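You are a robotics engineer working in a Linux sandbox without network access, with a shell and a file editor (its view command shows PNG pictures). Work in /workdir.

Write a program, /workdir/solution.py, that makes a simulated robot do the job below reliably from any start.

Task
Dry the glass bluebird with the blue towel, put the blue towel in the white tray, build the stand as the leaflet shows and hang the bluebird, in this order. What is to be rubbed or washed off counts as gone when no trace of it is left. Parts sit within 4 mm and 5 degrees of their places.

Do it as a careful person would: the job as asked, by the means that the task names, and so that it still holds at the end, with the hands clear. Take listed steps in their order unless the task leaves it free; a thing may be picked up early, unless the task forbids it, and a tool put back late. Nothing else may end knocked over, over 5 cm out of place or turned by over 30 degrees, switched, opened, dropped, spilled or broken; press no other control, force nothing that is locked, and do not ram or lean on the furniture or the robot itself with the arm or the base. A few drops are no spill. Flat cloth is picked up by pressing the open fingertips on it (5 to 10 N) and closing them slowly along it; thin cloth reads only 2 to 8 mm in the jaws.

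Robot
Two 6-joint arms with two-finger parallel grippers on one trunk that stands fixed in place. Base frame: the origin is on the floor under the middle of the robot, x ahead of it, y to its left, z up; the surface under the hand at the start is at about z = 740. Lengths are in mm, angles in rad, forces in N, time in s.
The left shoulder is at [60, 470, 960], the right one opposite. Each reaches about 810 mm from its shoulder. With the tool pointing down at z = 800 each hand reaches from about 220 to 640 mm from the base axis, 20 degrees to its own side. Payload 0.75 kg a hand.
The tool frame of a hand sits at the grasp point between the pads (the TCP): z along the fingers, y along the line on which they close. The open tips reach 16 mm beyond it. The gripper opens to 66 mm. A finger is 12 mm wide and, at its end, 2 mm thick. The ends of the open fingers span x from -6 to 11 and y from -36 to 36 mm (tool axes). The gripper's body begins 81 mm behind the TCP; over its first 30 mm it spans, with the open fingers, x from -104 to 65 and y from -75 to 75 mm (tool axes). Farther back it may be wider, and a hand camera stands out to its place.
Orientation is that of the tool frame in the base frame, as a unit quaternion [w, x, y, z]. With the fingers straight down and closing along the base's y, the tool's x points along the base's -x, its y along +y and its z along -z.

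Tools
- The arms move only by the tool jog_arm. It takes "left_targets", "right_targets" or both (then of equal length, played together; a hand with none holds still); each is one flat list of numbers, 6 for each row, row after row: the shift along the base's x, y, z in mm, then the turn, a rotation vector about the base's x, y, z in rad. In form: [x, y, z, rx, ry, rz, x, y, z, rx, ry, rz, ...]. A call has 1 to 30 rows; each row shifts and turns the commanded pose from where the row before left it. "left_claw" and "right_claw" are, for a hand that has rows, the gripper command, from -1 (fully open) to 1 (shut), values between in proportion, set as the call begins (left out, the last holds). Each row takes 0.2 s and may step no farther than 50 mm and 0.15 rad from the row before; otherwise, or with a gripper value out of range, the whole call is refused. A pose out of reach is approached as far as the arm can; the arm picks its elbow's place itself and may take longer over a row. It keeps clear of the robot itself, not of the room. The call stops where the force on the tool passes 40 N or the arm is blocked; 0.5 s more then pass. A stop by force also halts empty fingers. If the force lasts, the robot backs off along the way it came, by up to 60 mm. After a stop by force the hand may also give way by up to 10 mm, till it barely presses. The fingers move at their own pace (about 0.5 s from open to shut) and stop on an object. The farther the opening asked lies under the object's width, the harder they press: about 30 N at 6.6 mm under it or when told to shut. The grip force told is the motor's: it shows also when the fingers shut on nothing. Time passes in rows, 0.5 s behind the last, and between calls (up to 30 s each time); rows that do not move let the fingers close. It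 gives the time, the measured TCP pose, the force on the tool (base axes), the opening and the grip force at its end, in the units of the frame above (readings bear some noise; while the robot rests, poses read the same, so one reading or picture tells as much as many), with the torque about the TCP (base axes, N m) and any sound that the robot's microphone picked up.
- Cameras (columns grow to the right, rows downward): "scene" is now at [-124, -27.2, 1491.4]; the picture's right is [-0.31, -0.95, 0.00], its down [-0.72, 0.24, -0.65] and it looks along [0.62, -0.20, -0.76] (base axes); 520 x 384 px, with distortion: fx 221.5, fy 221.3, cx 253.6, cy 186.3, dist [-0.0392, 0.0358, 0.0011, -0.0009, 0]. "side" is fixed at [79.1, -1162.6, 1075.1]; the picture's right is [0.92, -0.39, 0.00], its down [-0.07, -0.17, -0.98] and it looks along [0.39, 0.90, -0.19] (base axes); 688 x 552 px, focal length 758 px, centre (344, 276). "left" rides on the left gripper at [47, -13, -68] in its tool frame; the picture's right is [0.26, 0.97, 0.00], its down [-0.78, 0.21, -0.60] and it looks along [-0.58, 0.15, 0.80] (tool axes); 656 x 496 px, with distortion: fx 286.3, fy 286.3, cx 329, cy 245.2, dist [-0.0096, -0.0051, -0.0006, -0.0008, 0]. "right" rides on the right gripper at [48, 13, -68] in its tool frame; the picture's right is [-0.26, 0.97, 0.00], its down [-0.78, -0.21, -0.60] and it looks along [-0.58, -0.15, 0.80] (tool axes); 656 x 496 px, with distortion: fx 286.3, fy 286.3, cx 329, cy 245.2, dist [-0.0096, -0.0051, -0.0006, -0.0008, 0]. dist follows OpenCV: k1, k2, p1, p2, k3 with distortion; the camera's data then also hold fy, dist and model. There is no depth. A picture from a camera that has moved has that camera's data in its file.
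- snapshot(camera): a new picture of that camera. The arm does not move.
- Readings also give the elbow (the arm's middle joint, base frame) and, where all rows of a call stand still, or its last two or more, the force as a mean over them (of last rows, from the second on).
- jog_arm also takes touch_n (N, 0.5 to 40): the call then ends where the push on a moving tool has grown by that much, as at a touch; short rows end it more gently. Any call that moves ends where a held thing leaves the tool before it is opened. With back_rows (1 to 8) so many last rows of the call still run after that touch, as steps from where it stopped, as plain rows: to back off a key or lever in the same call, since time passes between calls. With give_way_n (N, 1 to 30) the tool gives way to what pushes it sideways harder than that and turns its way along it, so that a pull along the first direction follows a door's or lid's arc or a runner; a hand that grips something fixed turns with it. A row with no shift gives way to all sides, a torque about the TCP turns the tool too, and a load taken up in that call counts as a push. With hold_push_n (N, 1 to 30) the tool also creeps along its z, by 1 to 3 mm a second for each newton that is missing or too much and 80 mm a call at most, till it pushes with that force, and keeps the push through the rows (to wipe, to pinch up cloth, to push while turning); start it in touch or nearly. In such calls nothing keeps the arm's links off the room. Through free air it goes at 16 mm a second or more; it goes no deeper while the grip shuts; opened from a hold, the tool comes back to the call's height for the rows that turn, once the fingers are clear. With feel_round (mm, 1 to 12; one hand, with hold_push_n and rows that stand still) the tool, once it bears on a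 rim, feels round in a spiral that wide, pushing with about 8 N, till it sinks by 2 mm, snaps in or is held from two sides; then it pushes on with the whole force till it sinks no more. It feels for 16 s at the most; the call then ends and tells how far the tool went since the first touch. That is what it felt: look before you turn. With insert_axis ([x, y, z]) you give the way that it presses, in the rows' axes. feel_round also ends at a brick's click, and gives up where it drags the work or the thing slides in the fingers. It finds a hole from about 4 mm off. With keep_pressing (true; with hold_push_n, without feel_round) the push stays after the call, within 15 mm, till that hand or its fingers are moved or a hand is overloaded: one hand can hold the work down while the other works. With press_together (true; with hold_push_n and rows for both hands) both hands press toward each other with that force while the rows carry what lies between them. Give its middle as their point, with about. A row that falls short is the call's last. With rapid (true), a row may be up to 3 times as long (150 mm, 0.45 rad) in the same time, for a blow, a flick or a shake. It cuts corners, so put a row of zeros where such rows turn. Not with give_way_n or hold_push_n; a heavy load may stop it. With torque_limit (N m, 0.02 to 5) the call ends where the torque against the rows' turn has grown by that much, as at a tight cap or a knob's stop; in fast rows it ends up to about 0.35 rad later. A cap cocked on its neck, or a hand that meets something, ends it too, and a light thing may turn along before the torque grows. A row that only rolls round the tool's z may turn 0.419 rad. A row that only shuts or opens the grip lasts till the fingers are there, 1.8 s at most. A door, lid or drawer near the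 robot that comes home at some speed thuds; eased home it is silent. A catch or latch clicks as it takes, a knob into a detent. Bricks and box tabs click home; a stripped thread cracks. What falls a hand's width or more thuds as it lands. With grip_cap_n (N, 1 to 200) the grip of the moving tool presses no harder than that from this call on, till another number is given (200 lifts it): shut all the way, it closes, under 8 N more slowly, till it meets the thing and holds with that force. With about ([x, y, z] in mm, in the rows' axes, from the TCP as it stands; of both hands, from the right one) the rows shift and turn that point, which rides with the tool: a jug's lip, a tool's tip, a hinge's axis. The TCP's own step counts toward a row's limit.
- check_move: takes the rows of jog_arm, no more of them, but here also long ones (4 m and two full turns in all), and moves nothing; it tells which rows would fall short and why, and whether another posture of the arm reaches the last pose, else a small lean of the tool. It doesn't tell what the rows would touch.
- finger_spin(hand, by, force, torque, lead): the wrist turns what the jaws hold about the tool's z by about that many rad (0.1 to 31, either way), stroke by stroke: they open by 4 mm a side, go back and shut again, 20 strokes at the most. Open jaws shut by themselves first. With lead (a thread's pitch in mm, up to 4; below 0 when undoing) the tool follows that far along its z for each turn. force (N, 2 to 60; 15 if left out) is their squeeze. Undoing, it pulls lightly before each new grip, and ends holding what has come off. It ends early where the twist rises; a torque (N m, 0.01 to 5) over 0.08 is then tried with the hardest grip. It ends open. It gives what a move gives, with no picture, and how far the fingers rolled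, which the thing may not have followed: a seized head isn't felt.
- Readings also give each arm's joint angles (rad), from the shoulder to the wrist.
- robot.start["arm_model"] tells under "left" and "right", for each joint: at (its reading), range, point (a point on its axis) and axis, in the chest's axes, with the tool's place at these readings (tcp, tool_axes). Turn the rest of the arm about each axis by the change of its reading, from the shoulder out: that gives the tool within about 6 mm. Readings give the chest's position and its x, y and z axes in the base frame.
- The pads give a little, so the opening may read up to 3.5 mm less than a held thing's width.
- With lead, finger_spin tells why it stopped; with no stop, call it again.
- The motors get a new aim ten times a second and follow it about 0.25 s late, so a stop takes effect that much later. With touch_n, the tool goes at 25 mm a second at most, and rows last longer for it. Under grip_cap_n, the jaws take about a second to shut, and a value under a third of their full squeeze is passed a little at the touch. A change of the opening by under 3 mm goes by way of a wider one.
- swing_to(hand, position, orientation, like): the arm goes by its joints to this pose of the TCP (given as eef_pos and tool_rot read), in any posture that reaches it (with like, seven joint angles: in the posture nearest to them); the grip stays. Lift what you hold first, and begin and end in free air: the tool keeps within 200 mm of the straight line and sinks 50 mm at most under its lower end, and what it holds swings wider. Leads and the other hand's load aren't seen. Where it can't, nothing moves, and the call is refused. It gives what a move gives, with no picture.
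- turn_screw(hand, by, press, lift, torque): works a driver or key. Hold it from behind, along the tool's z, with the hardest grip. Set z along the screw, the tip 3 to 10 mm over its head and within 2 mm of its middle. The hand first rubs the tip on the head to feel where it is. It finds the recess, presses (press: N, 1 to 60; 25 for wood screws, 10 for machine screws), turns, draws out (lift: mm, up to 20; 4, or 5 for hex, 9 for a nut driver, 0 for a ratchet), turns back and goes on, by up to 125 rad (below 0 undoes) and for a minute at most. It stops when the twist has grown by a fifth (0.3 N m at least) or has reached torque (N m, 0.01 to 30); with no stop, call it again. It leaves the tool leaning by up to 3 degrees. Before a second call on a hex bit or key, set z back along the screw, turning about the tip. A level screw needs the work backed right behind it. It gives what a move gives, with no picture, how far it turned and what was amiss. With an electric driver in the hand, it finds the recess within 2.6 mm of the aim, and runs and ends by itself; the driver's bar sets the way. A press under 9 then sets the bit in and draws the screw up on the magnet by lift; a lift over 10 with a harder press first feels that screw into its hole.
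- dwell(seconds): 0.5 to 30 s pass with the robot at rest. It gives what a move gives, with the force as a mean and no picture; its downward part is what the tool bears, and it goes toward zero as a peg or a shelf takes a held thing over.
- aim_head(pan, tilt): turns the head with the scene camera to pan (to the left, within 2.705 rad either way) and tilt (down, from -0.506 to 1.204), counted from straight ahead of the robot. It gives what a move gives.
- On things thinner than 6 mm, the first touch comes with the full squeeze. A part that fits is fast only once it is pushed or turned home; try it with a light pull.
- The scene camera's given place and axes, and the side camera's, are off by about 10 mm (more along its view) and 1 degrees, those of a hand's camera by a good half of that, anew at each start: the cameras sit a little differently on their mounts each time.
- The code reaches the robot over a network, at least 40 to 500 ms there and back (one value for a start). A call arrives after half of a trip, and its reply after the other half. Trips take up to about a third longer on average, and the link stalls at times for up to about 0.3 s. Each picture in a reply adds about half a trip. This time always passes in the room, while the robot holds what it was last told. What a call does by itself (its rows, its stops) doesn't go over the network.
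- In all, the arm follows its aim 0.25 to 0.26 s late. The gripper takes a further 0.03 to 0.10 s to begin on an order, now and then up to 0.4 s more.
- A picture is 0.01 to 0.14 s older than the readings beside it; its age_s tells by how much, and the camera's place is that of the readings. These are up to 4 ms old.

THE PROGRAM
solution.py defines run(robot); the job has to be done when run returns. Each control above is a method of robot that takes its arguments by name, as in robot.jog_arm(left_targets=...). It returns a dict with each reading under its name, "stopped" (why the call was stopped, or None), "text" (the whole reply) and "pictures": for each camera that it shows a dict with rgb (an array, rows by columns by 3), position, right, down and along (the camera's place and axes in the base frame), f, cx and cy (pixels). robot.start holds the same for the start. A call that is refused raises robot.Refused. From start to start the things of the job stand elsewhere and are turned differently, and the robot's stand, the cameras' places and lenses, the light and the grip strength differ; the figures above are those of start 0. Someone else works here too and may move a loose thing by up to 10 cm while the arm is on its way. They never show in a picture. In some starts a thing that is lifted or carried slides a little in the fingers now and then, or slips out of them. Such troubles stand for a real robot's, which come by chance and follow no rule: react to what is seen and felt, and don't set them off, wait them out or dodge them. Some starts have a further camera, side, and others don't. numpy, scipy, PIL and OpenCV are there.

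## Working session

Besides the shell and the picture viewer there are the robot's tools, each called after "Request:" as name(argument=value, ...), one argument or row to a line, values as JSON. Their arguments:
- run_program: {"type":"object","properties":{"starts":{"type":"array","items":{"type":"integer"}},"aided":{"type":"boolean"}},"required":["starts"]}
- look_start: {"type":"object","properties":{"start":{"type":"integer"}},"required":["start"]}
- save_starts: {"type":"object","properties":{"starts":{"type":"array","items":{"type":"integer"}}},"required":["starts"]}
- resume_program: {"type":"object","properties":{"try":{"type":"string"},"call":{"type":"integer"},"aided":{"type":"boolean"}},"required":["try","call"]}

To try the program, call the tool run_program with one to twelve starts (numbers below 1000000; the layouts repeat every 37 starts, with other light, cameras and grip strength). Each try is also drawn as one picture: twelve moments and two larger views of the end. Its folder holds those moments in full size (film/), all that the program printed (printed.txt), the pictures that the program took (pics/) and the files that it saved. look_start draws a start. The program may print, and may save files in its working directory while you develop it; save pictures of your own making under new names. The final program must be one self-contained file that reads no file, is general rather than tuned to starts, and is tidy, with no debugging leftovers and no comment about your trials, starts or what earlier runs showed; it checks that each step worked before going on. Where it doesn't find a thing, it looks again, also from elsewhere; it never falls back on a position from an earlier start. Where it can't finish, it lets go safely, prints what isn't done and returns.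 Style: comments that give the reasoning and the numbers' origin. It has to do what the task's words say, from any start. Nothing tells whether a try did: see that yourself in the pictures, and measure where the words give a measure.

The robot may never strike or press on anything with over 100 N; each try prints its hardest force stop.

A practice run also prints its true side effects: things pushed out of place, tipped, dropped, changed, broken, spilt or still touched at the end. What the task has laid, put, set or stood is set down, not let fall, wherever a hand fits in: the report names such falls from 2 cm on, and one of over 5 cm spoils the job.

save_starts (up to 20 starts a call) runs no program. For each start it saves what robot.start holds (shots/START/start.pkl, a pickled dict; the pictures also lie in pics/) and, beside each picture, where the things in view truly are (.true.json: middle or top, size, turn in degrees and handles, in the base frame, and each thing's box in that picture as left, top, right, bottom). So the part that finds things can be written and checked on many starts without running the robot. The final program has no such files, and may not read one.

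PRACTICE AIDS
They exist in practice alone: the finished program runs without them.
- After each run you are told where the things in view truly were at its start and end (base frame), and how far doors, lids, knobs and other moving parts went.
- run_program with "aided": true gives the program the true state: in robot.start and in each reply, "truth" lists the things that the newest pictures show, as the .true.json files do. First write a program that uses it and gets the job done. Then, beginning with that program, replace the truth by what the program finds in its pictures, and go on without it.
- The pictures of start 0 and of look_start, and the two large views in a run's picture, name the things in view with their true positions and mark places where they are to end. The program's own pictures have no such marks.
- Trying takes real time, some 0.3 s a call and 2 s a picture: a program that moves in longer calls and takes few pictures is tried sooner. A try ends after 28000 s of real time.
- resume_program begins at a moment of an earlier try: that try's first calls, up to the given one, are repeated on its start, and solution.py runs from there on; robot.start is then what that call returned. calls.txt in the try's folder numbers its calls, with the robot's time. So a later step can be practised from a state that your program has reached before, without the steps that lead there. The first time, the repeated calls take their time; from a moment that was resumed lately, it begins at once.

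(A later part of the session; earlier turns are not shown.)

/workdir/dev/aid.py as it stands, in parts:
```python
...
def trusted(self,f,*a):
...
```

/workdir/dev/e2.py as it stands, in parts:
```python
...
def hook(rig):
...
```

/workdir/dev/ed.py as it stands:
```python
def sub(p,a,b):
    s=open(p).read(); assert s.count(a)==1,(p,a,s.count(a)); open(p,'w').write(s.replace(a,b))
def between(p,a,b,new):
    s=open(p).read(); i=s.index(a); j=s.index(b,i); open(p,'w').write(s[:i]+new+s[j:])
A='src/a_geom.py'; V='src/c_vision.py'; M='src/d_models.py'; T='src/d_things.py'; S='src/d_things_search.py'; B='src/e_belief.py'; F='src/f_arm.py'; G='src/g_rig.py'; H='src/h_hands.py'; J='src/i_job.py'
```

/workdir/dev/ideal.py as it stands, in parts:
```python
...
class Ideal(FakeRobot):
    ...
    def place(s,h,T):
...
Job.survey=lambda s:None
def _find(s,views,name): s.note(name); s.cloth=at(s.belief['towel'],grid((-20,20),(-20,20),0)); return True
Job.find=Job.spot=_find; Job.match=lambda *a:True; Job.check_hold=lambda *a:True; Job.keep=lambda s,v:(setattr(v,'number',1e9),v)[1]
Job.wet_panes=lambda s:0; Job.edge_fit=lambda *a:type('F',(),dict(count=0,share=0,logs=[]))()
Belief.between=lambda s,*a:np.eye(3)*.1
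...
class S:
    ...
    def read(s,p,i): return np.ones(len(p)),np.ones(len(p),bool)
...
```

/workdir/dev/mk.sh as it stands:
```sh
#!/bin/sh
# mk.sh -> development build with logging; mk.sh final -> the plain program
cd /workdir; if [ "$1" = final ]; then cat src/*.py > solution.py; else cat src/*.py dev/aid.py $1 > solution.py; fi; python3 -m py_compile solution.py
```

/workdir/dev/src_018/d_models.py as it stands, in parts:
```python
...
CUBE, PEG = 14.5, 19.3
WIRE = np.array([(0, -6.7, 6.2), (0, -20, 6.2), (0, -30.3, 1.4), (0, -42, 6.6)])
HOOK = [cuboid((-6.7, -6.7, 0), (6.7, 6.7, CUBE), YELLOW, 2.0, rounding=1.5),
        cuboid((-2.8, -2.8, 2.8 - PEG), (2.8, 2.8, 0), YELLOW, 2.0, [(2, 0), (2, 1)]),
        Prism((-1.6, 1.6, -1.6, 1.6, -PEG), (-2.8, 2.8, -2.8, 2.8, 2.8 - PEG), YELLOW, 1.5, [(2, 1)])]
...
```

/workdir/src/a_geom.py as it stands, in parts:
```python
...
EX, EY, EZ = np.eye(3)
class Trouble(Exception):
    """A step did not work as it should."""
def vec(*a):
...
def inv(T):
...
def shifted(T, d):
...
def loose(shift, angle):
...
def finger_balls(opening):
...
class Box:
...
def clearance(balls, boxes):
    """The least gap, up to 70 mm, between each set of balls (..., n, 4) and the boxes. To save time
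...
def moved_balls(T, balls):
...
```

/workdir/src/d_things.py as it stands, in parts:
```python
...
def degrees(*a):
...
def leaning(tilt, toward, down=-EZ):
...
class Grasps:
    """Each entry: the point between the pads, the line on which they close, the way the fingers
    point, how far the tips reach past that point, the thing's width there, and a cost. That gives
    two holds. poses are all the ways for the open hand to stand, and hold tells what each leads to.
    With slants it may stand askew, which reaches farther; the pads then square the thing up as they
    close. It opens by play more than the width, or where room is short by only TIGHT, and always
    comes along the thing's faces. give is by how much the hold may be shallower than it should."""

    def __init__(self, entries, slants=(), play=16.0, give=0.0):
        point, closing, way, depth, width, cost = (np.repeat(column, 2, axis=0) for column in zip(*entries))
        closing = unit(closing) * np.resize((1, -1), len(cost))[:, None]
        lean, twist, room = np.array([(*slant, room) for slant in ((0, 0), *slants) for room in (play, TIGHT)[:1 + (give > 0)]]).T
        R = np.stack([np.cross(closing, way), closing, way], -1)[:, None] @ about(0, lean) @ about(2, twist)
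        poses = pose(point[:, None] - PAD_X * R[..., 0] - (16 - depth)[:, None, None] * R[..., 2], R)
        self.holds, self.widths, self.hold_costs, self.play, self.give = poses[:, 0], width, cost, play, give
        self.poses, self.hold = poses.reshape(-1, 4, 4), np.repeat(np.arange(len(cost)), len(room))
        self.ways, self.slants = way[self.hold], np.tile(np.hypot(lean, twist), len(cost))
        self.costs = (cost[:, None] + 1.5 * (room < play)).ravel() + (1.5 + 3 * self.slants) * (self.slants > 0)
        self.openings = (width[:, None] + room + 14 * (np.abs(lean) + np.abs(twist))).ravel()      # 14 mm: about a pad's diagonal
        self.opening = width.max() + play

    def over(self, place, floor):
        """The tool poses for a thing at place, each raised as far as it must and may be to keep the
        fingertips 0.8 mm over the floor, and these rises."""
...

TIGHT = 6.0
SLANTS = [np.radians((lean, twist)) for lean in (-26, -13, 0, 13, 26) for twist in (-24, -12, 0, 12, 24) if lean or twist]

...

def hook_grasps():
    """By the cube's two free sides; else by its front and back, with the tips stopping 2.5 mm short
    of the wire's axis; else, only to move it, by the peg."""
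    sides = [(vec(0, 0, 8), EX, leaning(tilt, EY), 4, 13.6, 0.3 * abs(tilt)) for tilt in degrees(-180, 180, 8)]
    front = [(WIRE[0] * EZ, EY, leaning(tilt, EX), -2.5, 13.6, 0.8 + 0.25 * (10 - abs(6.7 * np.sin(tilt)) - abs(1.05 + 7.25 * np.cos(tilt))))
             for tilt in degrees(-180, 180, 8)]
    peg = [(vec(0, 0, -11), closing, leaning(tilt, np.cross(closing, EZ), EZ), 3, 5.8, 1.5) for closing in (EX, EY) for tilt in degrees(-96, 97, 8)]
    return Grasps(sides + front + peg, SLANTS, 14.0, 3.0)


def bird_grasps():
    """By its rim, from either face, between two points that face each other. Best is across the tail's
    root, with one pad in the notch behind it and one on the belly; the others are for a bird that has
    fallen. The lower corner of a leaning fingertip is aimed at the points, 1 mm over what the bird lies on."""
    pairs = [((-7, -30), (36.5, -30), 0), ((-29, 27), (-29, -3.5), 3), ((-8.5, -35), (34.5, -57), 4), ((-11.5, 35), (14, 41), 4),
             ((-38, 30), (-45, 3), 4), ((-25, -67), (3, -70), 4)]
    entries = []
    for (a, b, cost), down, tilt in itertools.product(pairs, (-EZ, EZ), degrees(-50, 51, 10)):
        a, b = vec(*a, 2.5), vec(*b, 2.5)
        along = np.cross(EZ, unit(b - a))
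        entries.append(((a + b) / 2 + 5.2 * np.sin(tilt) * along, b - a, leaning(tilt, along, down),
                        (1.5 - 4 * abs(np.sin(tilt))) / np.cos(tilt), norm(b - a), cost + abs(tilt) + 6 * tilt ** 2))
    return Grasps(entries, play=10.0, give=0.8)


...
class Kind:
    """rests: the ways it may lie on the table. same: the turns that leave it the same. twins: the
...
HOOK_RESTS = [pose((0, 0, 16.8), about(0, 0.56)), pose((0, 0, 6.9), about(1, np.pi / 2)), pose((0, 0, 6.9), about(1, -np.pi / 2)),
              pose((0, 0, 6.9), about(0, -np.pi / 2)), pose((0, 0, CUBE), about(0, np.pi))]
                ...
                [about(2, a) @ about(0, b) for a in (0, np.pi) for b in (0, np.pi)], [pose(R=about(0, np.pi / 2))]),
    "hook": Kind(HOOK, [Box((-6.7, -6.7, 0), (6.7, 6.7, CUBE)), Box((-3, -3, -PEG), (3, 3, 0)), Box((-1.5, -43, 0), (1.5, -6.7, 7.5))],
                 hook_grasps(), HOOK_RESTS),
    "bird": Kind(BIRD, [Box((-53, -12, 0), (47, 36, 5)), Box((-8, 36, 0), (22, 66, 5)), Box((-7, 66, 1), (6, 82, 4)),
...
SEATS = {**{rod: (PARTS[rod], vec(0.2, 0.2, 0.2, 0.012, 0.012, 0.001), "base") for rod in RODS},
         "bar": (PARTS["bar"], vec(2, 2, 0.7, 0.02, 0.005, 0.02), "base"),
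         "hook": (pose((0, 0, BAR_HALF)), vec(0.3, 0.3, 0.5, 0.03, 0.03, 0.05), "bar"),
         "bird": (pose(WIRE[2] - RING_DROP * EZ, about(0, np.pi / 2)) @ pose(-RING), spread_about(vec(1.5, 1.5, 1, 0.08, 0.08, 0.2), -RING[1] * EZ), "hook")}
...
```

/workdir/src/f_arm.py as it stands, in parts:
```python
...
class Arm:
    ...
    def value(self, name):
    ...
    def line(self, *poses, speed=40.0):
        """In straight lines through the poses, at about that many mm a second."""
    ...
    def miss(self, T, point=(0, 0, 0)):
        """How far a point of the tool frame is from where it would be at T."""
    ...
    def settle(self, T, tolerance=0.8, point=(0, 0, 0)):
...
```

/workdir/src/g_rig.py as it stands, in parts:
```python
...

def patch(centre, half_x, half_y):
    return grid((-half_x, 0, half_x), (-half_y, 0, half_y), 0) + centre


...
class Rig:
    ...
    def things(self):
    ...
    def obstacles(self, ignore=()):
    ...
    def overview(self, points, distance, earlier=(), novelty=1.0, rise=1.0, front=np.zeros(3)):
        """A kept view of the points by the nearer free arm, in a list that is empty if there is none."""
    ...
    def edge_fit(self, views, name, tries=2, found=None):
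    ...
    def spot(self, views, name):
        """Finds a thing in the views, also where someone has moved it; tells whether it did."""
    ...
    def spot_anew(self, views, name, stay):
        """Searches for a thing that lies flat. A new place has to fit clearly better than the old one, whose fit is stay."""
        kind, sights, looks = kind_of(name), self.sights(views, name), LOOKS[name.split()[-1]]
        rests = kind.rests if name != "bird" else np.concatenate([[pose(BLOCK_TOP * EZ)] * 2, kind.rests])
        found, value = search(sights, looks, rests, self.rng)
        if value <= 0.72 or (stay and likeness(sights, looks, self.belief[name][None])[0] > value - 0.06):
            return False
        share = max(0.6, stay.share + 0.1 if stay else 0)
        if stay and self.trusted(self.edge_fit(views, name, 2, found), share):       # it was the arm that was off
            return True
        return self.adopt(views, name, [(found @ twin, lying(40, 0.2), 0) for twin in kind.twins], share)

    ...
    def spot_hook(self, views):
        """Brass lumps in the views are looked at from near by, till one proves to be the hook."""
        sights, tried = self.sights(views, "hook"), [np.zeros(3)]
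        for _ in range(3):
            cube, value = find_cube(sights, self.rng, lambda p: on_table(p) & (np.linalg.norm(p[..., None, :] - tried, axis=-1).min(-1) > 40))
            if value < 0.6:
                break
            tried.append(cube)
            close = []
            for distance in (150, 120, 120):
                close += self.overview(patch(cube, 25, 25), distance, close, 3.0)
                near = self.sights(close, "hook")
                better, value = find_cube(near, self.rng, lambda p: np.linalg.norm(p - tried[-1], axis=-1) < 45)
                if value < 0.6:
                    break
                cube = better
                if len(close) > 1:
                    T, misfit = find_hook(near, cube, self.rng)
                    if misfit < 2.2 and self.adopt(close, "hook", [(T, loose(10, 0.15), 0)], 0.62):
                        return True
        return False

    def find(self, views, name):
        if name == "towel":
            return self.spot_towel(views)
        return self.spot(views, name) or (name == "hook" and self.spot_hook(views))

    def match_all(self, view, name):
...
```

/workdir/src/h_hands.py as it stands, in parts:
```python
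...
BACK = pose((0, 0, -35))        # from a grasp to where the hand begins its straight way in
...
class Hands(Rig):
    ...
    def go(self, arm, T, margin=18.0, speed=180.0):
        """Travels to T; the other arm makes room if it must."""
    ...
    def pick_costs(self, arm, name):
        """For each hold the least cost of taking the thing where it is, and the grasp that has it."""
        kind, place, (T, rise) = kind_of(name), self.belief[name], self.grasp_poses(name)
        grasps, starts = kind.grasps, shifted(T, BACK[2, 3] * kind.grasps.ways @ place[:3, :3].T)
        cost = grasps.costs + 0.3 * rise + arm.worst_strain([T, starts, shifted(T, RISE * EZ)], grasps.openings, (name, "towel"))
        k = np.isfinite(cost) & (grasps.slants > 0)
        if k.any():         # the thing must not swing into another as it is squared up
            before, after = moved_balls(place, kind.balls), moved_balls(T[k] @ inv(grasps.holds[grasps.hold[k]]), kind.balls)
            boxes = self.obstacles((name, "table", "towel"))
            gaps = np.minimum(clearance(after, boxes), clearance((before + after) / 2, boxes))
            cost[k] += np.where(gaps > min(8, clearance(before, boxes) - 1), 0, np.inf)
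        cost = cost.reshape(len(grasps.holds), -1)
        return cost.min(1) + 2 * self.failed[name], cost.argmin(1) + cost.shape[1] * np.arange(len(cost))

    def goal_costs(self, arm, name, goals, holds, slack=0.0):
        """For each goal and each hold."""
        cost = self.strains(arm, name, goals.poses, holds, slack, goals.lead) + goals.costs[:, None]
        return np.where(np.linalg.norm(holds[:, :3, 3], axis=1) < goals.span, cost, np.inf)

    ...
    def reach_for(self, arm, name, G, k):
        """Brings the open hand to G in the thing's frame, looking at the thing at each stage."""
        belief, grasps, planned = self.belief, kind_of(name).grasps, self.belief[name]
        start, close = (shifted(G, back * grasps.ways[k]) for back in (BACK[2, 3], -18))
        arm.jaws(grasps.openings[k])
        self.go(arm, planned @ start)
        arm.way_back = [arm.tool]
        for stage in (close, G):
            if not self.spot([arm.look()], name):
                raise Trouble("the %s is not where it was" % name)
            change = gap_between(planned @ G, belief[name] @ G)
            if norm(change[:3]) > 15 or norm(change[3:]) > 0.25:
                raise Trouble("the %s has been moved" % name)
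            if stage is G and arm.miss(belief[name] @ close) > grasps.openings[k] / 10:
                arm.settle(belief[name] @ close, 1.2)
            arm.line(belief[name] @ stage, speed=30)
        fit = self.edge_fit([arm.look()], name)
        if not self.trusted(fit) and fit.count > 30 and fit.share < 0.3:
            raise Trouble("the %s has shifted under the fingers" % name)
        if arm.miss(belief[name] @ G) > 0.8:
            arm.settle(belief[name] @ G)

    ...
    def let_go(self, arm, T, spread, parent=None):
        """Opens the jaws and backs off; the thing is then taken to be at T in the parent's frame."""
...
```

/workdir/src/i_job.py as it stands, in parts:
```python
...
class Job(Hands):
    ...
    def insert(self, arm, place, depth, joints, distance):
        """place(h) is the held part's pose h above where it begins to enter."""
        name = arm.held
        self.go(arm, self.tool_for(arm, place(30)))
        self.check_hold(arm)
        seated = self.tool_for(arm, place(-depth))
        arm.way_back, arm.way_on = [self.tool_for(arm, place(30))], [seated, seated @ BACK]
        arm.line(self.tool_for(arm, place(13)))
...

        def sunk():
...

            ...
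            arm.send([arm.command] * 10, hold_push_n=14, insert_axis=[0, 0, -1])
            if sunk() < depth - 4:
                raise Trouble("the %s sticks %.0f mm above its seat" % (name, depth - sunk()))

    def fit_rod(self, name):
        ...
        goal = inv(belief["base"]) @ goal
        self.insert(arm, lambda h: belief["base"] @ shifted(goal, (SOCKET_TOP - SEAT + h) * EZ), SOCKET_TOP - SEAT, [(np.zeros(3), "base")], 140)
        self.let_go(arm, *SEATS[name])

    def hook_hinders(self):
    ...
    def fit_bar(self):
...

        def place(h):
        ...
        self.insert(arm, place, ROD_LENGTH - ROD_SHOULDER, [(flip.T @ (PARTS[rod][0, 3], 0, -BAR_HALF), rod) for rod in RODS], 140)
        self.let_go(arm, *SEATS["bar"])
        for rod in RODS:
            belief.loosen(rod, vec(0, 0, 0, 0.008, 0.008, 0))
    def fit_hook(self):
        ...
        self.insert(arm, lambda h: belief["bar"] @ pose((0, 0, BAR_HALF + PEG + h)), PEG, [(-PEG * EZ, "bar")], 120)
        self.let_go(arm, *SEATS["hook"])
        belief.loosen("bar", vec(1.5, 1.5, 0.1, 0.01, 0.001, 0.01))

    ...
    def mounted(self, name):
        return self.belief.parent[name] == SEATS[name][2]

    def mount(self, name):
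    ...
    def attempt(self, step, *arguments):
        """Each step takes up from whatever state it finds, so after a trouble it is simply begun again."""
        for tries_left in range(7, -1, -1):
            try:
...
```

```bash
cd /workdir && ls runs/020_start215/film && tail -32 runs/020_start215/trace.txt | cut -c1-170
```

```text
00_0s.png
01_44s.png
02_75s.png
03_118s.png
04_155s.png
05_220s.png
06_278s.png
07_390s.png
08_481s.png
09_660s.png
10_773s.png
11_858s.png
  819 100   line_up L . 170 0.80
  824 101     fit base 0.96/46/1 d0.0/0.0
  824 101     fit first upright 0.69/62/1 d0.0/0.1
  824 101     fit bar 0.89/97/4 d1.1/0.3
  824 101     fit hook 0.95/62/0 d0.1/0.6
  824 101     fit bird 0.88/146/8 d0.2/0.1
  829 102     fit base 0.77/150/1 d0.1/0.0
  829 102     NOFIT first upright 0.00/21/0 d0.0/0.0
  829 102     NOFIT second upright 0.12/8/0 d0.0/0.0
  829 102     fit bar 0.91/120/10 d0.5/0.3
  829 102     fit hook 1.00/64/0 d0.1/0.2
  829 102     fit bird 0.82/234/1 d0.1/0.1
  829 103   NOFIT base 0.36/39/1 d0.0/0.0
  829 103   fit first upright 0.67/39/3 d0.0/0.0
  829 103   NOFIT second upright 0.00/18/0 d0.0/0.0
  829 103   NOFIT bar 0.49/77/2 d0.1/0.0
  829 103   NOFIT hook 0.29/52/0 d0.0/0.0
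  829 103   fit bird 0.90/221/0 d0.0/0.0
  832 103   line miss [-0.3  1.  -1.1] F [ 8. -5. -9.] gap 44.5
  833 103   line miss [0.8 0.5 1. ] F [-11.   9.   4.] gap 44.5
  835 103   line miss [ 1.3 -1.3  2.8] F [ 2. -1.  3.] gap 44.5
  837 103   line miss [2.6 0.3 4.9] F [-10.   7.   8.] gap 44.5
  839 103   line miss [1.1 1.  0.3] F [ 9. -6. -9.] gap 44.5
  839 103   let_go L (0,-28,-78;0) . hook
  842 103     line miss [-0.7  1.7 -1. ] F [ 14. -11. -10.] gap 52.5
  842 103   locate bird
  852 104       fit base 0.92/184/2 d0.0/0.0
  852 104       fit bar 0.66/95/0 d0.1/0.1
  852 104       NOFIT hook 0.24/49/0 d0.1/0.2
  852 104       fit bird 0.97/247/14 d5.0/17.3
  852 104     seated bird -> True 10s
  852 104 withdraw
```

```bash
cd /workdir && python3 dev/show.py 020_start215 2 1.0 100 101 102 103
```

```text
(no output)
```

View /workdir/dev/m.png

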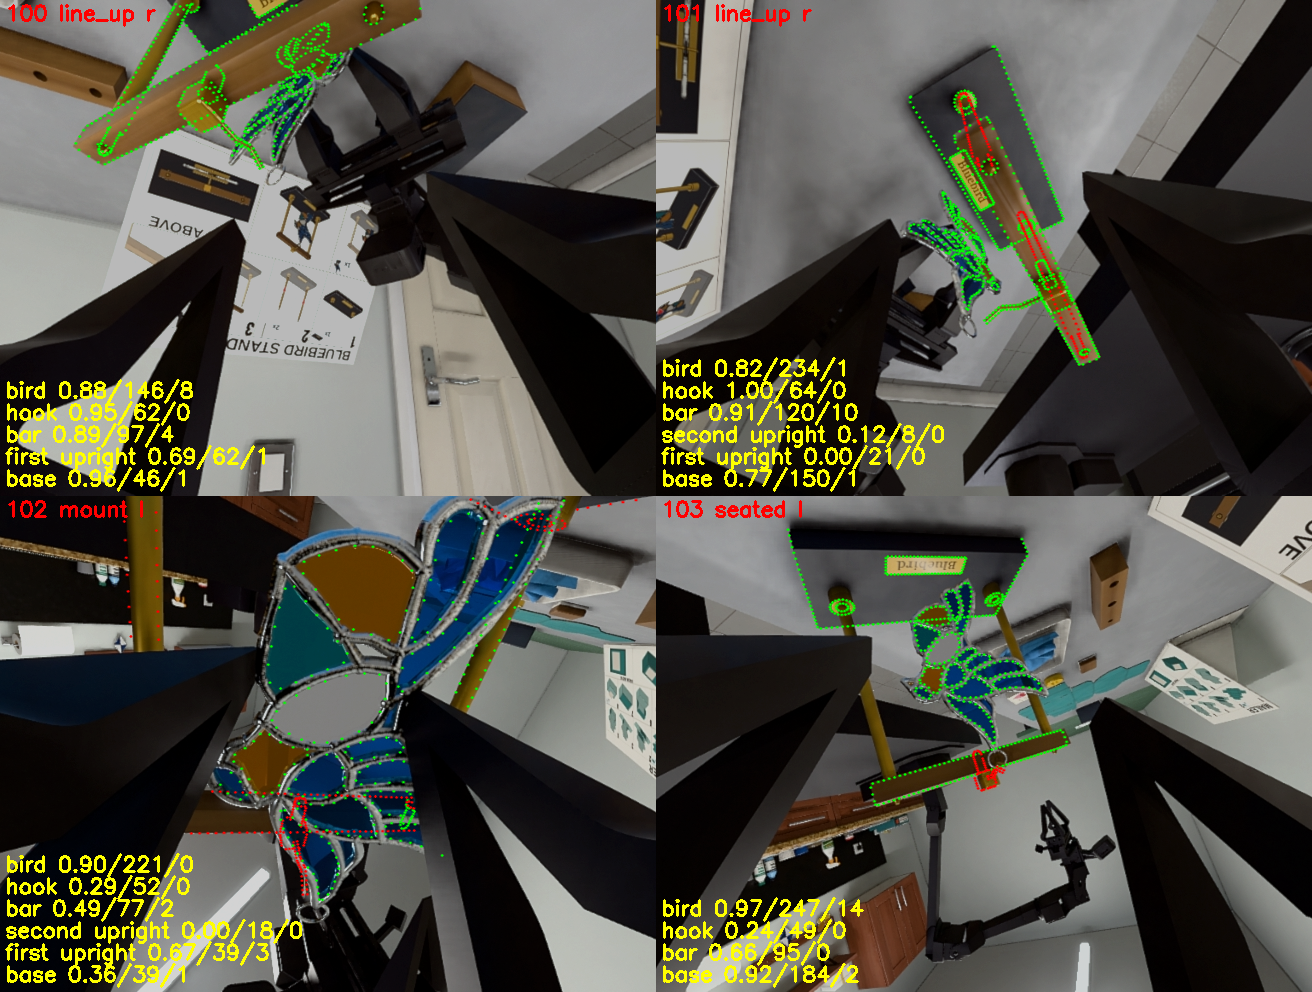

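```bash
cd /workdir && cp -r src dev/src_020 && cat > /tmp/e.py <<'E'
exec(open('dev/ed.py').read())
# 1. insert
sub(J,'''        """place(h) is the held part's pose h above where it begins to enter."""''','''        """Puts the held part in and lets go. place(h) is its pose h above where it begins to enter."""''')
sub(J,'''            if sunk() < depth - 4:
                raise Trouble("the %s sticks %.0f mm above its seat" % (name, depth - sunk()))
''','''            if sunk() < depth - 9:
                raise Trouble("the %s sticks %.0f mm above its seat" % (name, depth - sunk()))
        # The fingers may have cocked it or met the stand; then it slides the last bit once they open.
        T, spread, parent = SEATS[name]
        self.let_go(arm, T, spread + max(depth - sunk(), 0) * np.r_[EZ, 0, 0, 0], parent)
''')
sub(J,'''"base")], 140)
        self.let_go(arm, *SEATS[name])
''','''"base")], 140)
''')
sub(J,'''        self.let_go(arm, *SEATS["bar"])
''','')
sub(J,'''        self.let_go(arm, *SEATS["hook"])
''','')
sub(J,'''        return self.belief.parent[name] == SEATS[name][2]
''','''        """Whether it is in its seat and, for the stand's parts, all the way down: they may be off by 4 mm."""
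        T, _, parent = SEATS[name]
        return self.belief.parent[name] == parent and (name == "bird" or self.belief.value[name][2, 3] < T[2, 3] + 3)
''')
sub(J,'range(7, -1, -1)','range(11, -1, -1)')
# 3. hook grasps
sub(T,'''    comes along the thing's faces. give is by how much the hold may be shallower than it should."""

    def __init__(self, entries, slants=(), play=16.0, give=0.0):''','''    comes along the thing's faces. give is by how much the hold may be shallower than it should.
    The open fingers must clear the boxes in spare, and slant_cost weighs standing askew."""

    def __init__(self, entries, slants=(), play=16.0, give=0.0, spare=(), slant_cost=1.5):''')
sub(T,'''(1.5 + 3 * self.slants) * (self.slants > 0)''','''slant_cost * (1 + 2 * self.slants) * (self.slants > 0)''')
sub(T,'''        self.opening = width.max() + play
''','''        self.opening = width.max() + play
        if spare:
            self.costs[clearance(moved_balls(self.poses, finger_balls(self.openings)), spare) < 0.7] = np.inf
''')
between(T,'def hook_grasps():','def bird_grasps','''def hook_grasps():
    """By the cube's two free sides; else by its front and back, with the tips stopping 2.3 to 3.6 mm
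    short of the wire's axis so as to get 5 mm of the cube; else, only to move it, by the peg. It is so
    light that a fingertip easily flips it, above all one that stands askew."""
    sides = [(vec(0, 0, 8), EX, leaning(tilt, EY), 4, 13.6, 0.3 * abs(tilt)) for tilt in degrees(-180, 180, 8)]
    front = [(WIRE[0] * EZ, EY, leaning(tilt, EX), -np.clip(extent - 5, 2.3, 3.6), 13.6, 1.5 + 0.25 * (10 - extent))
             for tilt in degrees(-180, 180, 8) for extent in [abs(6.7 * np.sin(tilt)) + abs(1.05 + 7.25 * np.cos(tilt))]]
    peg = [(vec(0, 0, -11), closing, leaning(tilt, np.cross(closing, EZ), EZ), 3, 5.8, 1.5) for closing in (EX, EY) for tilt in degrees(-96, 97, 8)]
    return Grasps(sides + front + peg, SLANTS, 14.0, 3.0, HOOK_SOLIDS, 3.3)


''')
sub(T,'''TIGHT = 6.0
''','''HOOK_SOLIDS = [Box((-6.7, -6.7, 0), (6.7, 6.7, CUBE)), Box((-3, -3, -PEG), (3, 3, 0)),
               Box((-1.1, -20, 5.1), (1.1, -6.7, 7.3)), Box((-1.5, -43, 0), (1.5, -20, 7.5))]
TIGHT = 6.0
''')
sub(T,'''    "hook": Kind(HOOK, [Box((-6.7, -6.7, 0), (6.7, 6.7, CUBE)), Box((-3, -3, -PEG), (3, 3, 0)), Box((-1.5, -43, 0), (1.5, -6.7, 7.5))],
                 hook_grasps(), HOOK_RESTS),''','''    "hook": Kind(HOOK, HOOK_SOLIDS, hook_grasps(), HOOK_RESTS),''')
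sub(H,'''        k = np.isfinite(cost) & (grasps.slants > 0)
        if k.any():         # the thing must not swing into another as it is squared up
            before, after = moved_balls(place, kind.balls), moved_balls(T[k] @ inv(grasps.holds[grasps.hold[k]]), kind.balls)
            boxes = self.obstacles((name, "table", "towel"))
''','''        boxes = self.obstacles((name, "table", "towel"))
        for share in (0.0, 0.5):        # the closing fingers must not catch anything else
            k = np.isfinite(cost)
            if k.any():
                openings = share * grasps.openings[k] + (1 - share) * grasps.widths[grasps.hold[k]]
                cost[k] += np.where(clearance(moved_balls(T[k], finger_balls(openings)), boxes) > -0.3, 0, np.inf)
        k = np.isfinite(cost) & (grasps.slants > 0)
        if k.any():         # the thing must not swing into another as it is squared up
            before, after = moved_balls(place, kind.balls), moved_balls(T[k] @ inv(grasps.holds[grasps.hold[k]]), kind.balls)
''')
# 4.
sub(H,'''        start, close = (shifted(G, back * grasps.ways[k]) for back in (BACK[2, 3], -18))''','''        start, close, brink = (shifted(G, back * grasps.ways[k]) for back in (BACK[2, 3], -18, -6))''')
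sub(H,'''            if stage is G and arm.miss(belief[name] @ close) > grasps.openings[k] / 10:
                arm.settle(belief[name] @ close, 1.2)
''','''            if stage is G:      # a short last step ends truer than a long one
                if arm.miss(belief[name] @ close) > grasps.openings[k] / 10:
                    arm.settle(belief[name] @ close, 1.2)
                arm.line(belief[name] @ brink, speed=30)
''')
# 5., 6.
sub(G,'''        """Brass lumps in the views are looked at from near by, till one proves to be the hook."""''','''        """Brass lumps in the views are looked at from near by, till one proves to be the hook. Three
        quarters of its outline may fit a wrong pose, so a poor fit counts only after many views."""''')
sub(G,'''            for distance in (150, 120, 120):
                close += self.overview(patch(cube, 25, 25), distance, close, 3.0)
''','''            for distance, rise, share in ((150, 1, 1), (120, 1, 0.8), (120, 0.7, 0.78), (120, 0.6, 0.74), (120, 1, 0.66)):
                close += self.overview(patch(cube, 25, 25), distance, close, 3.0, rise)
''')
sub(G,'''[(T, loose(10, 0.15), 0)], 0.62):''','''[(T, loose(10, 0.15), 0)], share):''')
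sub(G,'''        return self.spot(views, name) or (name == "hook" and self.spot_hook(views))
''','''        if name == "hook":
            return (name in self.things() and self.trusted(self.edge_fit(views, name, 4), 0.78)) or self.spot_hook(views)
        return self.spot(views, name)
''')
sub(G,'''                return True
        return self.trusted(stay, 0.55)
''','''                return True
        return self.trusted(stay, SURE.get(name, 0.55))
''')
sub(G,'''        share = max(0.6, stay.share + 0.1 if stay else 0)
''','''        share = max(SURE.get(name, 0.6), stay.share + 0.1) if stay else 0.6
''')
sub(G,'''

def patch(centre''','''# The bird's panes lie so close together that two thirds of its edges may fit at a wrong place.
SURE = {"bird": 0.72}


def patch(centre''')
E
python3 /tmp/e.py && sh dev/mk.sh && cat dev/feas.py | head -60 && grep -n "adopt\|spot" runs/020_start192/trace.txt | head -3; grep -n "bird" runs/020_start192/trace.txt | sed -n '18,80p' | cut -c1-150
```

```text
# offline: how often can a part be fetched after a random move or drop.  feas.py PART MODE N
exec(open('/workdir/dev/sim.py').read())
CACHE='/workdir/dev/states.pkl'
if not os.path.exists(CACHE):
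    S={}
    for f in sorted(glob.glob('/workdir/runs/01[678]*/log.pkl')):
        L=load(f); run=f.split('/')[-2]
        for n in SEATS:
            for i,l in enumerate(L):
                if n in l['held'] and (n!='hook' or l['parent']['bar']=='base') and (n!='bar' or l['parent'][RODS[1]]=='base'):
                    S[run,n]={k:L[i-1][k] for k in ('value','parent','slot','P','joints')}; break
    pickle.dump(S,open(CACHE,'wb'))
S=load(CACHE)
def state(key):
    job=Job(FakeRobot()); b=job.belief; l=S[key]
    b.value=dict(l['value']); b.parent=dict(l['parent']); b.slot=dict(l['slot']); b.P=l['P'].astype(float)
    for arm in job.arms: b.joints[arm.side]=inverse(arm.side,HOME[arm.side])
    for n in job.things(): job.note(n)
    job.low[1]=min(job.low[1],b['block'][1,3]-685)
    return job,b
def sample(job,name,mode,rng):
    b=job.belief; kind=kind_of(name); home=b[name]; mid=kind.corners.mean(0)
    for _ in range(1000):
        if mode=='move':
            T=pose(home[:3,3]+rng.uniform(40,100)*heading(rng.uniform(0,7)),about(2,rng.normal()*.15)@home[:3,:3])
            if name=='hook' and T[2,3]>760: T=pose(vec(*T[:2,3],TABLE),about(2,rng.uniform(0,7)))@kind.rests[0]
        else:
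            goal=goals_of(name,b['base']).poses[0]; s=rng.random()
            p=(1-s)*at(home,mid)+s*at(goal,mid)+rng.normal(size=3)*(70 if name in RODS else 45)
            T=flat(0,0,rng.uniform(0,7))@kind.rests[rng.integers(len(kind.rests))]
            T=shifted(T,(p-at(T,mid))*(1,1,0))
        if at(T,kind.corners)[:,0].min()>230 and clearance(moved_balls(T,kind.balls),job.obstacles((name,'table')))>(8 if mode=='move' else 0): return T
def cost_of(job,name):
    goals=goals_of(name,job.belief['base']); picks={a:job.pick_costs(a,name) for a in job.arms}
    least=min(c.min() for c,_ in picks.values()); best=job.choose(name,goals,picks)[0]; direct=best
    if best>2*RELAY and np.isfinite(least): best=min(best,job.choose(name,job.stations(name,goals),picks)[0])
    return least,direct,best
def gaps(job,name):
    B=moved_balls(job.belief[name],kind_of(name).balls)
    g={n:float(clearance(B,[x.moved(job.belief[n]) for x in kind_of(n).solids])) for n in job.things() if n!=name}
    return ' '.join('%s:%.0f'%(n,v) for n,v in g.items() if v<35)
if __name__=='__main__':
    name={'rod':RODS[1]}.get(sys.argv[1],sys.argv[1]); mode=sys.argv[2]; rng=np.random.default_rng(5); out=[]; t0=time.time()
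    keys=[k for k in S if k[1]==name]
    for i in range(int(sys.argv[3])):
        key=keys[i%len(keys)]; job,b=state(key); T=sample(job,name,mode,rng)
        if T is None: continue
        b.put(name,T,lying(1,.01)); job.note(name); c=cost_of(job,name); out.append(c)
        if not np.isfinite(c[2]):
            m=at(T,kind_of(name).corners.mean(0))
            print(i,key[0],'mid',m.round(),'yaw %.0f'%np.degrees(yaw_of(T)),'up',T[2,:3].round(1),'reach %.0f'%min(norm((m-SHOULDER[s])[:2]) for s in SHOULDER),'pick %.1f'%c[0],gaps(job,name),flush=True)
    o=np.array(out); print(name,mode,'n',len(o),'pickable %.2f direct %.2f fetchable %.2f'%tuple(np.isfinite(o).mean(0)),'pick cost quartiles',np.percentile(o[np.isfinite(o[:,0]),0],(25,50,75,90)),'%.0fs'%(time.time()-t0))
26:   42  13   spot_towel . -> True 0s
28:   42  13   spot_hook .
36:   78  17     spot_towel . -> True 0s
316:  661  88     fit bird 0.98/232/2 d0.1/0.0
317:  663  89     fit bird 0.98/235/2 d0.0/0.0
318:  665  90     fit bird 0.97/233/1 d0.0/0.0
322:  675  91       fit bird 0.97/214/22 d4.4/3.1
325:  685  91   TROUBLE the bird slipped out of the left hand
327:  685  91 mount bird
328:  685  91   locate bird
329:  697  93     fit bird 0.89/481/6 d1.4/19.8
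330:  697  93   locate bird
331:  703  94     fit bird 0.96/247/1 d0.6/0.1
334:  713  95   choose bird <5.17,L,108> at [-32.5  11.8  17. ] way [ 0.  0. -1.] close [ 0. -1.  0.] slant 0.00
335:  713  95   take L bird 108
336:  719  96     fit bird 0.98/234/4 d0.9/0.1
337:  721  97     fit bird 0.97/232/1 d0.1/0.1
338:  724  98     fit bird 0.90/232/3 d0.1/0.1
339:  730  98     TROUBLE the jaws read 0.0 mm on the bird
342:  734  98 mount bird
343:  734  98   locate bird
344:  746  99     NOFIT bird 0.32/248/1 d0.2/0.0
345:  746  99     fit bird 0.66/208/0 d1.9/0.4
350:  756 100   choose bird <8.33,L,116> at [-35.9  11.8  16.2] way [ 0.3  0.  -0.9] close [ 0. -1.  0.] slant 0.00
351:  756 100   relay bird . -> <G94:7.2,.> 1s
352:  756 100   choose bird <14.15,L,460> at [-11.4 -72.   17. ] way [ 0.  0. -1.] close [ 1.  -0.1  0. ] slant 0.00
353:  756 100   take L bird 116
354:  763 101     NOFIT bird 0.17/208/6 d2.0/0.0
355:  763 101     NOFIT bird 0.36/196/0 d4.4/0.8
356:  763 101     NOFIT bird 0.20/210/2 d0.9/0.1
357:  763 101     TROUBLE the bird is not where it was
359:  766 101 mount bird
360:  766 101   locate bird
361:  776 102     NOFIT bird 0.59/207/22 d2.7/0.2
362:  776 102     NOFIT bird 0.68/201/0 d2.2/3.1
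363:  776 102     fit bird 0.60/207/22 d2.8/0.2
366:  787 103   choose bird <9.16,L,118> at [-29.4  11.8  18.6] way [ 0.3  0.  -0.9] close [0. 1. 0.] slant 0.00
367:  787 103   relay bird . -> <G90:7.2,.> 1s
368:  787 103   choose bird <14.08,L,460> at [-11.4 -72.   17. ] way [ 0.  0. -1.] close [ 1.  -0.1  0. ] slant 0.00
369:  787 103   take L bird 118
370:  795 104     NOFIT bird 0.15/170/1 d0.5/0.0
371:  795 104     TROUBLE the bird is not where it was
373:  798 104 mount bird
374:  798 104   locate bird
375:  809 105     NOFIT bird 0.35/204/10 d1.2/0.1
376:  809 105     NOFIT bird 0.58/196/0 d1.9/1.2
377:  809 105     NOFIT bird 0.35/204/10 d1.1/0.1
378:  815 106     NOFIT bird 0.30/389/10 d1.0/0.1
379:  815 106     NOFIT bird 0.49/373/10 d1.8/4.5
380:  815 106     NOFIT bird 0.32/388/14 d0.7/0.0
381:  825 107     fit bird 0.93/714/3 d6.3/12.2
386:  838 108   relay bird . -> <G95:7.1,.> 1s
387:  838 108   choose bird <12.34,L,32> at [ 14.8 -38.7  15.1] way [ 0.   0.5 -0.9] close [1. 0. 0.] slant 0.00
388:  838 108   take L bird 32
389:  848 109     fit bird 0.99/216/1 d0.3/0.1
390:  851 110     fit bird 0.98/217/0 d0.0/0.0
391:  853 111     fit bird 0.99/212/1 d0.1/0.0
395:  860 112       fit bird 0.99/210/15 d1.9/2.9
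398:  860 112     relay bird . -> <G87:7.1,.> 1s
402:  874 113         fit bird 0.81/210/25 d1.3/2.1
406:  882 113   locate bird
407:  890 114     fit bird 0.95/247/0 d1.3/1.2
408:  890 114   choose bird <2.96,L,18> at [ 14.8 -24.8  16.8] way [ 0.  -0.2 -1. ] close [-1.  0.  0.] slant 0.00
409:  890 114   take L bird 18
410:  900 115     fit bird 0.97/235/1 d0.5/0.0
411:  902 116     fit bird 0.97/233/0 d0.0/0.0
```

```bash
cd /workdir && cat dev/ideal.py && cat dev/sim.py | head -50
```

```text
# the whole program on an ideal robot with no vision: tests planning only. usage: ideal.py LAYOUTS...  (trace in dev/ideal/L.txt)
exec(open('/workdir/dev/sim.py').read())
import traceback
LAG_WIDTH[:]=0; LAG_SAG[:]=0; LAG_LOCAL[:]=1e-6; ARM_ERROR[:]=0
class Ideal(FakeRobot):
    def __init__(s):
        super().__init__(); s.now={k:v for k,v in s.start.items() if k!='pictures'}; s.width=0; s.T={}
        for h in SHOULDER: s.place(h,HOME[h])
        s.start={**s.now,'pictures':s.start['pictures']}
        s.mount={h:inv(read_pose(pickle.load(open('/workdir/shots/0/start.pkl','rb')),h))@View(s.start['pictures'][h]).told for h in SHOULDER}
        s.start['pictures']={h:s.snapshot(h)['pictures'][h] for h in SHOULDER}
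    def place(s,h,T):
        s.T[h]=T; x,y,z,w=Rotation.from_matrix(T[:3,:3]).as_quat(); s.now[h+'_eef_pos']=T[:3,3]; s.now[h+'_tool_rot']=[w,x,y,z]
    def jog_arm(s,**a):
        for h in SHOULDER:
            for r in np.reshape(a.get(h+'_targets',[]),(-1,6)):
                assert norm(r[:3])<=50 and norm(r[3:])<=.15
                s.place(h,nudged(s.T[h],r)); s.now['clock']+=.2
            if h+'_claw' in a: s.now[h+'_finger_gap']=max(33*(1-a[h+'_claw']),s.width if a[h+'_claw']==1 else 0)
        s.now['clock']+=.8
        return {**s.now,'stopped':None,'text':''}
    def snapshot(s,camera):
        C=s.T[camera]@s.mount[camera]; s.now['clock']+=.5
        return {'pictures':{camera:{**s.start['pictures'][camera],'position':C[:3,3],'right':C[:3,0],'down':C[:3,1],'along':C[:3,2]}}}
FakeRobot=Ideal
src=open('/workdir/dev/aid.py').read()
Arm.look=lambda self: (self.rig.robot.now.update(clock=self.rig.robot.now['clock']+.5),type('V',(),dict(name=self.side+' camera',camera=self.belief[self.side+' camera']))())[1]
Job.survey=lambda s:None
def _find(s,views,name): s.note(name); s.cloth=at(s.belief['towel'],grid((-20,20),(-20,20),0)); return True
Job.find=Job.spot=_find; Job.match=lambda *a:True; Job.check_hold=lambda *a:True; Job.keep=lambda s,v:(setattr(v,'number',1e9),v)[1]
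Job.wet_panes=lambda s:0; Job.edge_fit=lambda *a:type('F',(),dict(count=0,share=0,logs=[]))()
Belief.between=lambda s,*a:np.eye(3)*.1
_take=Job.take
def take(s,arm,name,k):
    G=kind_of(name).grasps; s.robot.width=G.widths[G.hold[k]]; _take(s,arm,name,k)
Job.take=take
class S:
    view=type('V',(),dict(colours={'blue':0}))
    def read(s,p,i): return np.ones(len(p)),np.ones(len(p),bool)
Job.sights=lambda *a:[S()]
_l=Arm.line
def l(s,*p,**k): _l(s,*[shifted(T,4*EZ) if s.held=='bird' and s.rig.touching and T[2,3]<s.tool[2,3]-10 else T for T in p],**k)
Arm.line=l
_view=Job.view
def view(s,arm,*a,**k):
    v=_view(s,arm,*a,**k)
    if v is None: note('NO VIEW',arm.side)
    elif TAG[-1]=='line_up':
        d=v.camera[:3,3]-a[0].mean(0); note('watch from %.0f az %.0f el %.0f'%(norm(d),np.degrees(np.arctan2(d[1],d[0])),np.degrees(np.arcsin(d[2]/norm(d)))))
    return v
Job.view=view
_look0=Arm.look; _line0=Arm.line
exec(src); Arm.look=_look0; Arm.line=_line0
os.makedirs('/workdir/dev/ideal',exist_ok=True)
_Job=Job
for s in map(int,sys.argv[1:]):
    Job=_Job; job=make(s); TRACE.clear(); RIG[:]=[job]; CALLS.clear(); TAG[:]=['']; t0=time.time(); Job=lambda r:job
    print('== layout',s,flush=True)
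    try: _run(None)
    except Exception: traceback.print_exc()
    open('/workdir/dev/ideal/%d.txt'%s,'w').write('\n'.join(TRACE)+'\n')
    print('   clock %.0f cpu %.0f takes'%(job.last['clock'],time.time()-t0),' '.join(t.split()[3]+t.split()[4] for t in TRACE if t.split()[2]=='take'),'stand',sh(job.belief['base']),flush=True)
# offline planning tests on the true layouts (no robot)
exec(open('/workdir/dev/dv.py').read())
import json,time
class FakeRobot:
    Refused=KeyError
    def __init__(s): s.start=pickle.load(open('/workdir/shots/0/start.pkl','rb'))
def truth(s):
    T={}
    for f in glob.glob(f'/workdir/shots/{s}/pics/*.true.json')+glob.glob(f'/workdir/shots/{s+37}/pics/*.true.json'):
        for t in json.load(open(f))['things']: T[(t['name'],round(t.get('centre',t.get('top'))[1]/30) if 'upright' in t['name'] else 0)]=t
    return list(T.values())
def true_poses(truth):
    out={}
    for t in truth:
        n=t['name']; c=np.array(t.get('centre',t.get('top',[0,0,0])),float); yaw=np.radians(t.get('yaw',0)); tilt=t.get('tilt',0)
        R=about(2,yaw)@about(0,np.radians(tilt))
        if n=='slate stand base': out['base']=flat(*c[:2],yaw)
        if n=='glass bluebird': out['bird']=flat(*c[:2],yaw,785); out['block']=flat(*c[:2],yaw)
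        if n=='dish': out['tray']=flat(*c[:2],yaw)
        if n=='blue towel': out['towel']=flat(*c[:2],0)
        if n=='oak cross bar': out['bar']=pose(c,R)
        if n=='brass hook':
            if 80<tilt<120: R=about(2,yaw)@about(1,np.pi/2)
            out['hook']=pose(c-R@vec(0,-18,-1),R)
        if n=='bluebird stand leaflet': out['leaflet']=flat(*(c-R@vec(0,96,0))[:2],yaw)
    b=out['bird'][:3,3]; out['holder']=flat(b[0]+104,b[1]-400,-np.pi/2)
    out.setdefault('leaflet',flat(max(b[0]+175,out['base'][0,3]+85),b[1]-220,-np.pi/2))
    out.setdefault('hook',flat(638,-357,0)@HOOK_RESTS[3])
    return out
def make(s):
    job=Job(FakeRobot()); b=job.belief
    for arm in job.arms: b.value[arm.side]=0*ARM_ERROR; b.joints[arm.side]=inverse(arm.side,HOME[arm.side])
    for n,T in true_poses(truth(s)).items(): b.put(n,T,lying(1,.01)); job.note(n)
    for rod,x in zip(RODS,HOLDER_HOLES[::-1]): b.put(rod,pose((x,0,4)),lying(1,.01),'holder')
    job.low[1]=min(job.low[1],b['bird'][1,3]-685)
    return job
def sh(T): return '(%.0f,%.0f;%.0f)'%(*T[:2,3],np.degrees(yaw_of(T)))
```

```bash
cd /workdir && (timeout 550 python3 dev/feas.py hook drop 60 > /tmp/f1.txt 2>&1 &) ; timeout 550 python3 dev/feas.py hook move 60; sleep 20; cat /tmp/f1.txt
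```

```text
hook move n 60 pickable 1.00 direct 0.90 fetchable 1.00 pick cost quartiles [0.79 1.26 2.23 2.41] 36s
```

```bash
cd /workdir && cat /tmp/f1.txt; (timeout 560 python3 dev/ideal.py 0 2 7 8 10 14 18 19 > /tmp/i1.txt 2>&1 &) ; timeout 560 python3 dev/ideal.py 20 24 26 31 33 11 1 3; sleep 5; cat /tmp/i1.txt
```

```text
== layout 20
   clock 543 cpu 60 takes Ltowel Rtowel Lbase Rfirst Rsecond Rhook Rbar Rhook Lbird stand (399,-65;173)
== layout 24
   clock 572 cpu 57 takes Ltowel Rtowel Rbase Rfirst Rsecond Rhook Rbar Rhook Lbird stand (383,-68;-160)
== layout 26
   clock 551 cpu 47 takes Ltowel Rtowel Lbase Rfirst Rsecond Rhook Rbar Rhook Lbird stand (398,-52;-177)
== layout 31
   clock 590 cpu 62 takes Ltowel Rtowel Rbase Lbase Rfirst Rsecond Rhook Rbar Rhook Lbird stand (418,-25;180)
== layout 33
   clock 517 cpu 46 takes Ltowel Rtowel Rfirst Rsecond Rhook Rbar Lhook Lbird stand (494,-6;-89)
== layout 11
   clock 527 cpu 48 takes Ltowel Rtowel Lbase Rfirst Rsecond Rbar Rhook Lbird stand (380,54;-138)
== layout 1
   clock 503 cpu 39 takes Ltowel Rtowel Lbase Rfirst Rsecond Rbar Rhook Lbird stand (409,8;169)
== layout 3
   clock 532 cpu 47 takes Ltowel Rtowel Lbar Lbase Rfirst Rsecond Rbar Rhook Lbird stand (387,-53;174)
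== layout 0
   clock 584 cpu 64 takes Ltowel Rtowel Rbase Rfirst Rsecond Rbar Rhook Rhook Lbird stand (562,-146;-91)
== layout 2
   clock 543 cpu 44 takes Ltowel Rtowel Rbase Rfirst Rsecond Rbar Rhook Rhook Lbird stand (382,-93;167)
== layout 7
   clock 535 cpu 55 takes Ltowel Rtowel Rbase Rfirst Rsecond Rbar Rhook Rhook Lbird stand (484,-65;-107)
== layout 8
   clock 502 cpu 32 takes Ltowel Rtowel Lbase Rfirst Rsecond Rbar Rhook Lbird stand (405,-64;172)
== layout 10
   clock 586 cpu 58 takes Ltowel Rtowel Rbase Lbase Rfirst Rsecond Rhook Rbar Rhook Lbird stand (407,-5;178)
== layout 14
   clock 510 cpu 43 takes Ltowel Rtowel Rbase Rfirst Rsecond Rbar Rhook Lbird stand (411,-101;-131)
== layout 18
   clock 620 cpu 58 takes Ltowel Rtowel Rbase Rfirst Rsecond Rhook Rbar Rhook Rhook Lbird stand (416,26;-155)
== layout 19
   clock 558 cpu 46 takes Ltowel Rtowel Lbase Rfirst Rsecond Rhook Rbar Rhook Rhook Lbird stand (461,12;-98)
```

```bash
cd /workdir && cat /tmp/f1.txt; sh dev/mk.sh
```

```text
58 018_start50 mid [ 596. -345.  758.] yaw 166 up [ 0. -1.  0.] reach 551 pick 1.5 holder:13
hook drop n 60 pickable 1.00 direct 0.45 fetchable 0.98 pick cost quartiles [1.8  2.31 2.71 3.61] 166s
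```

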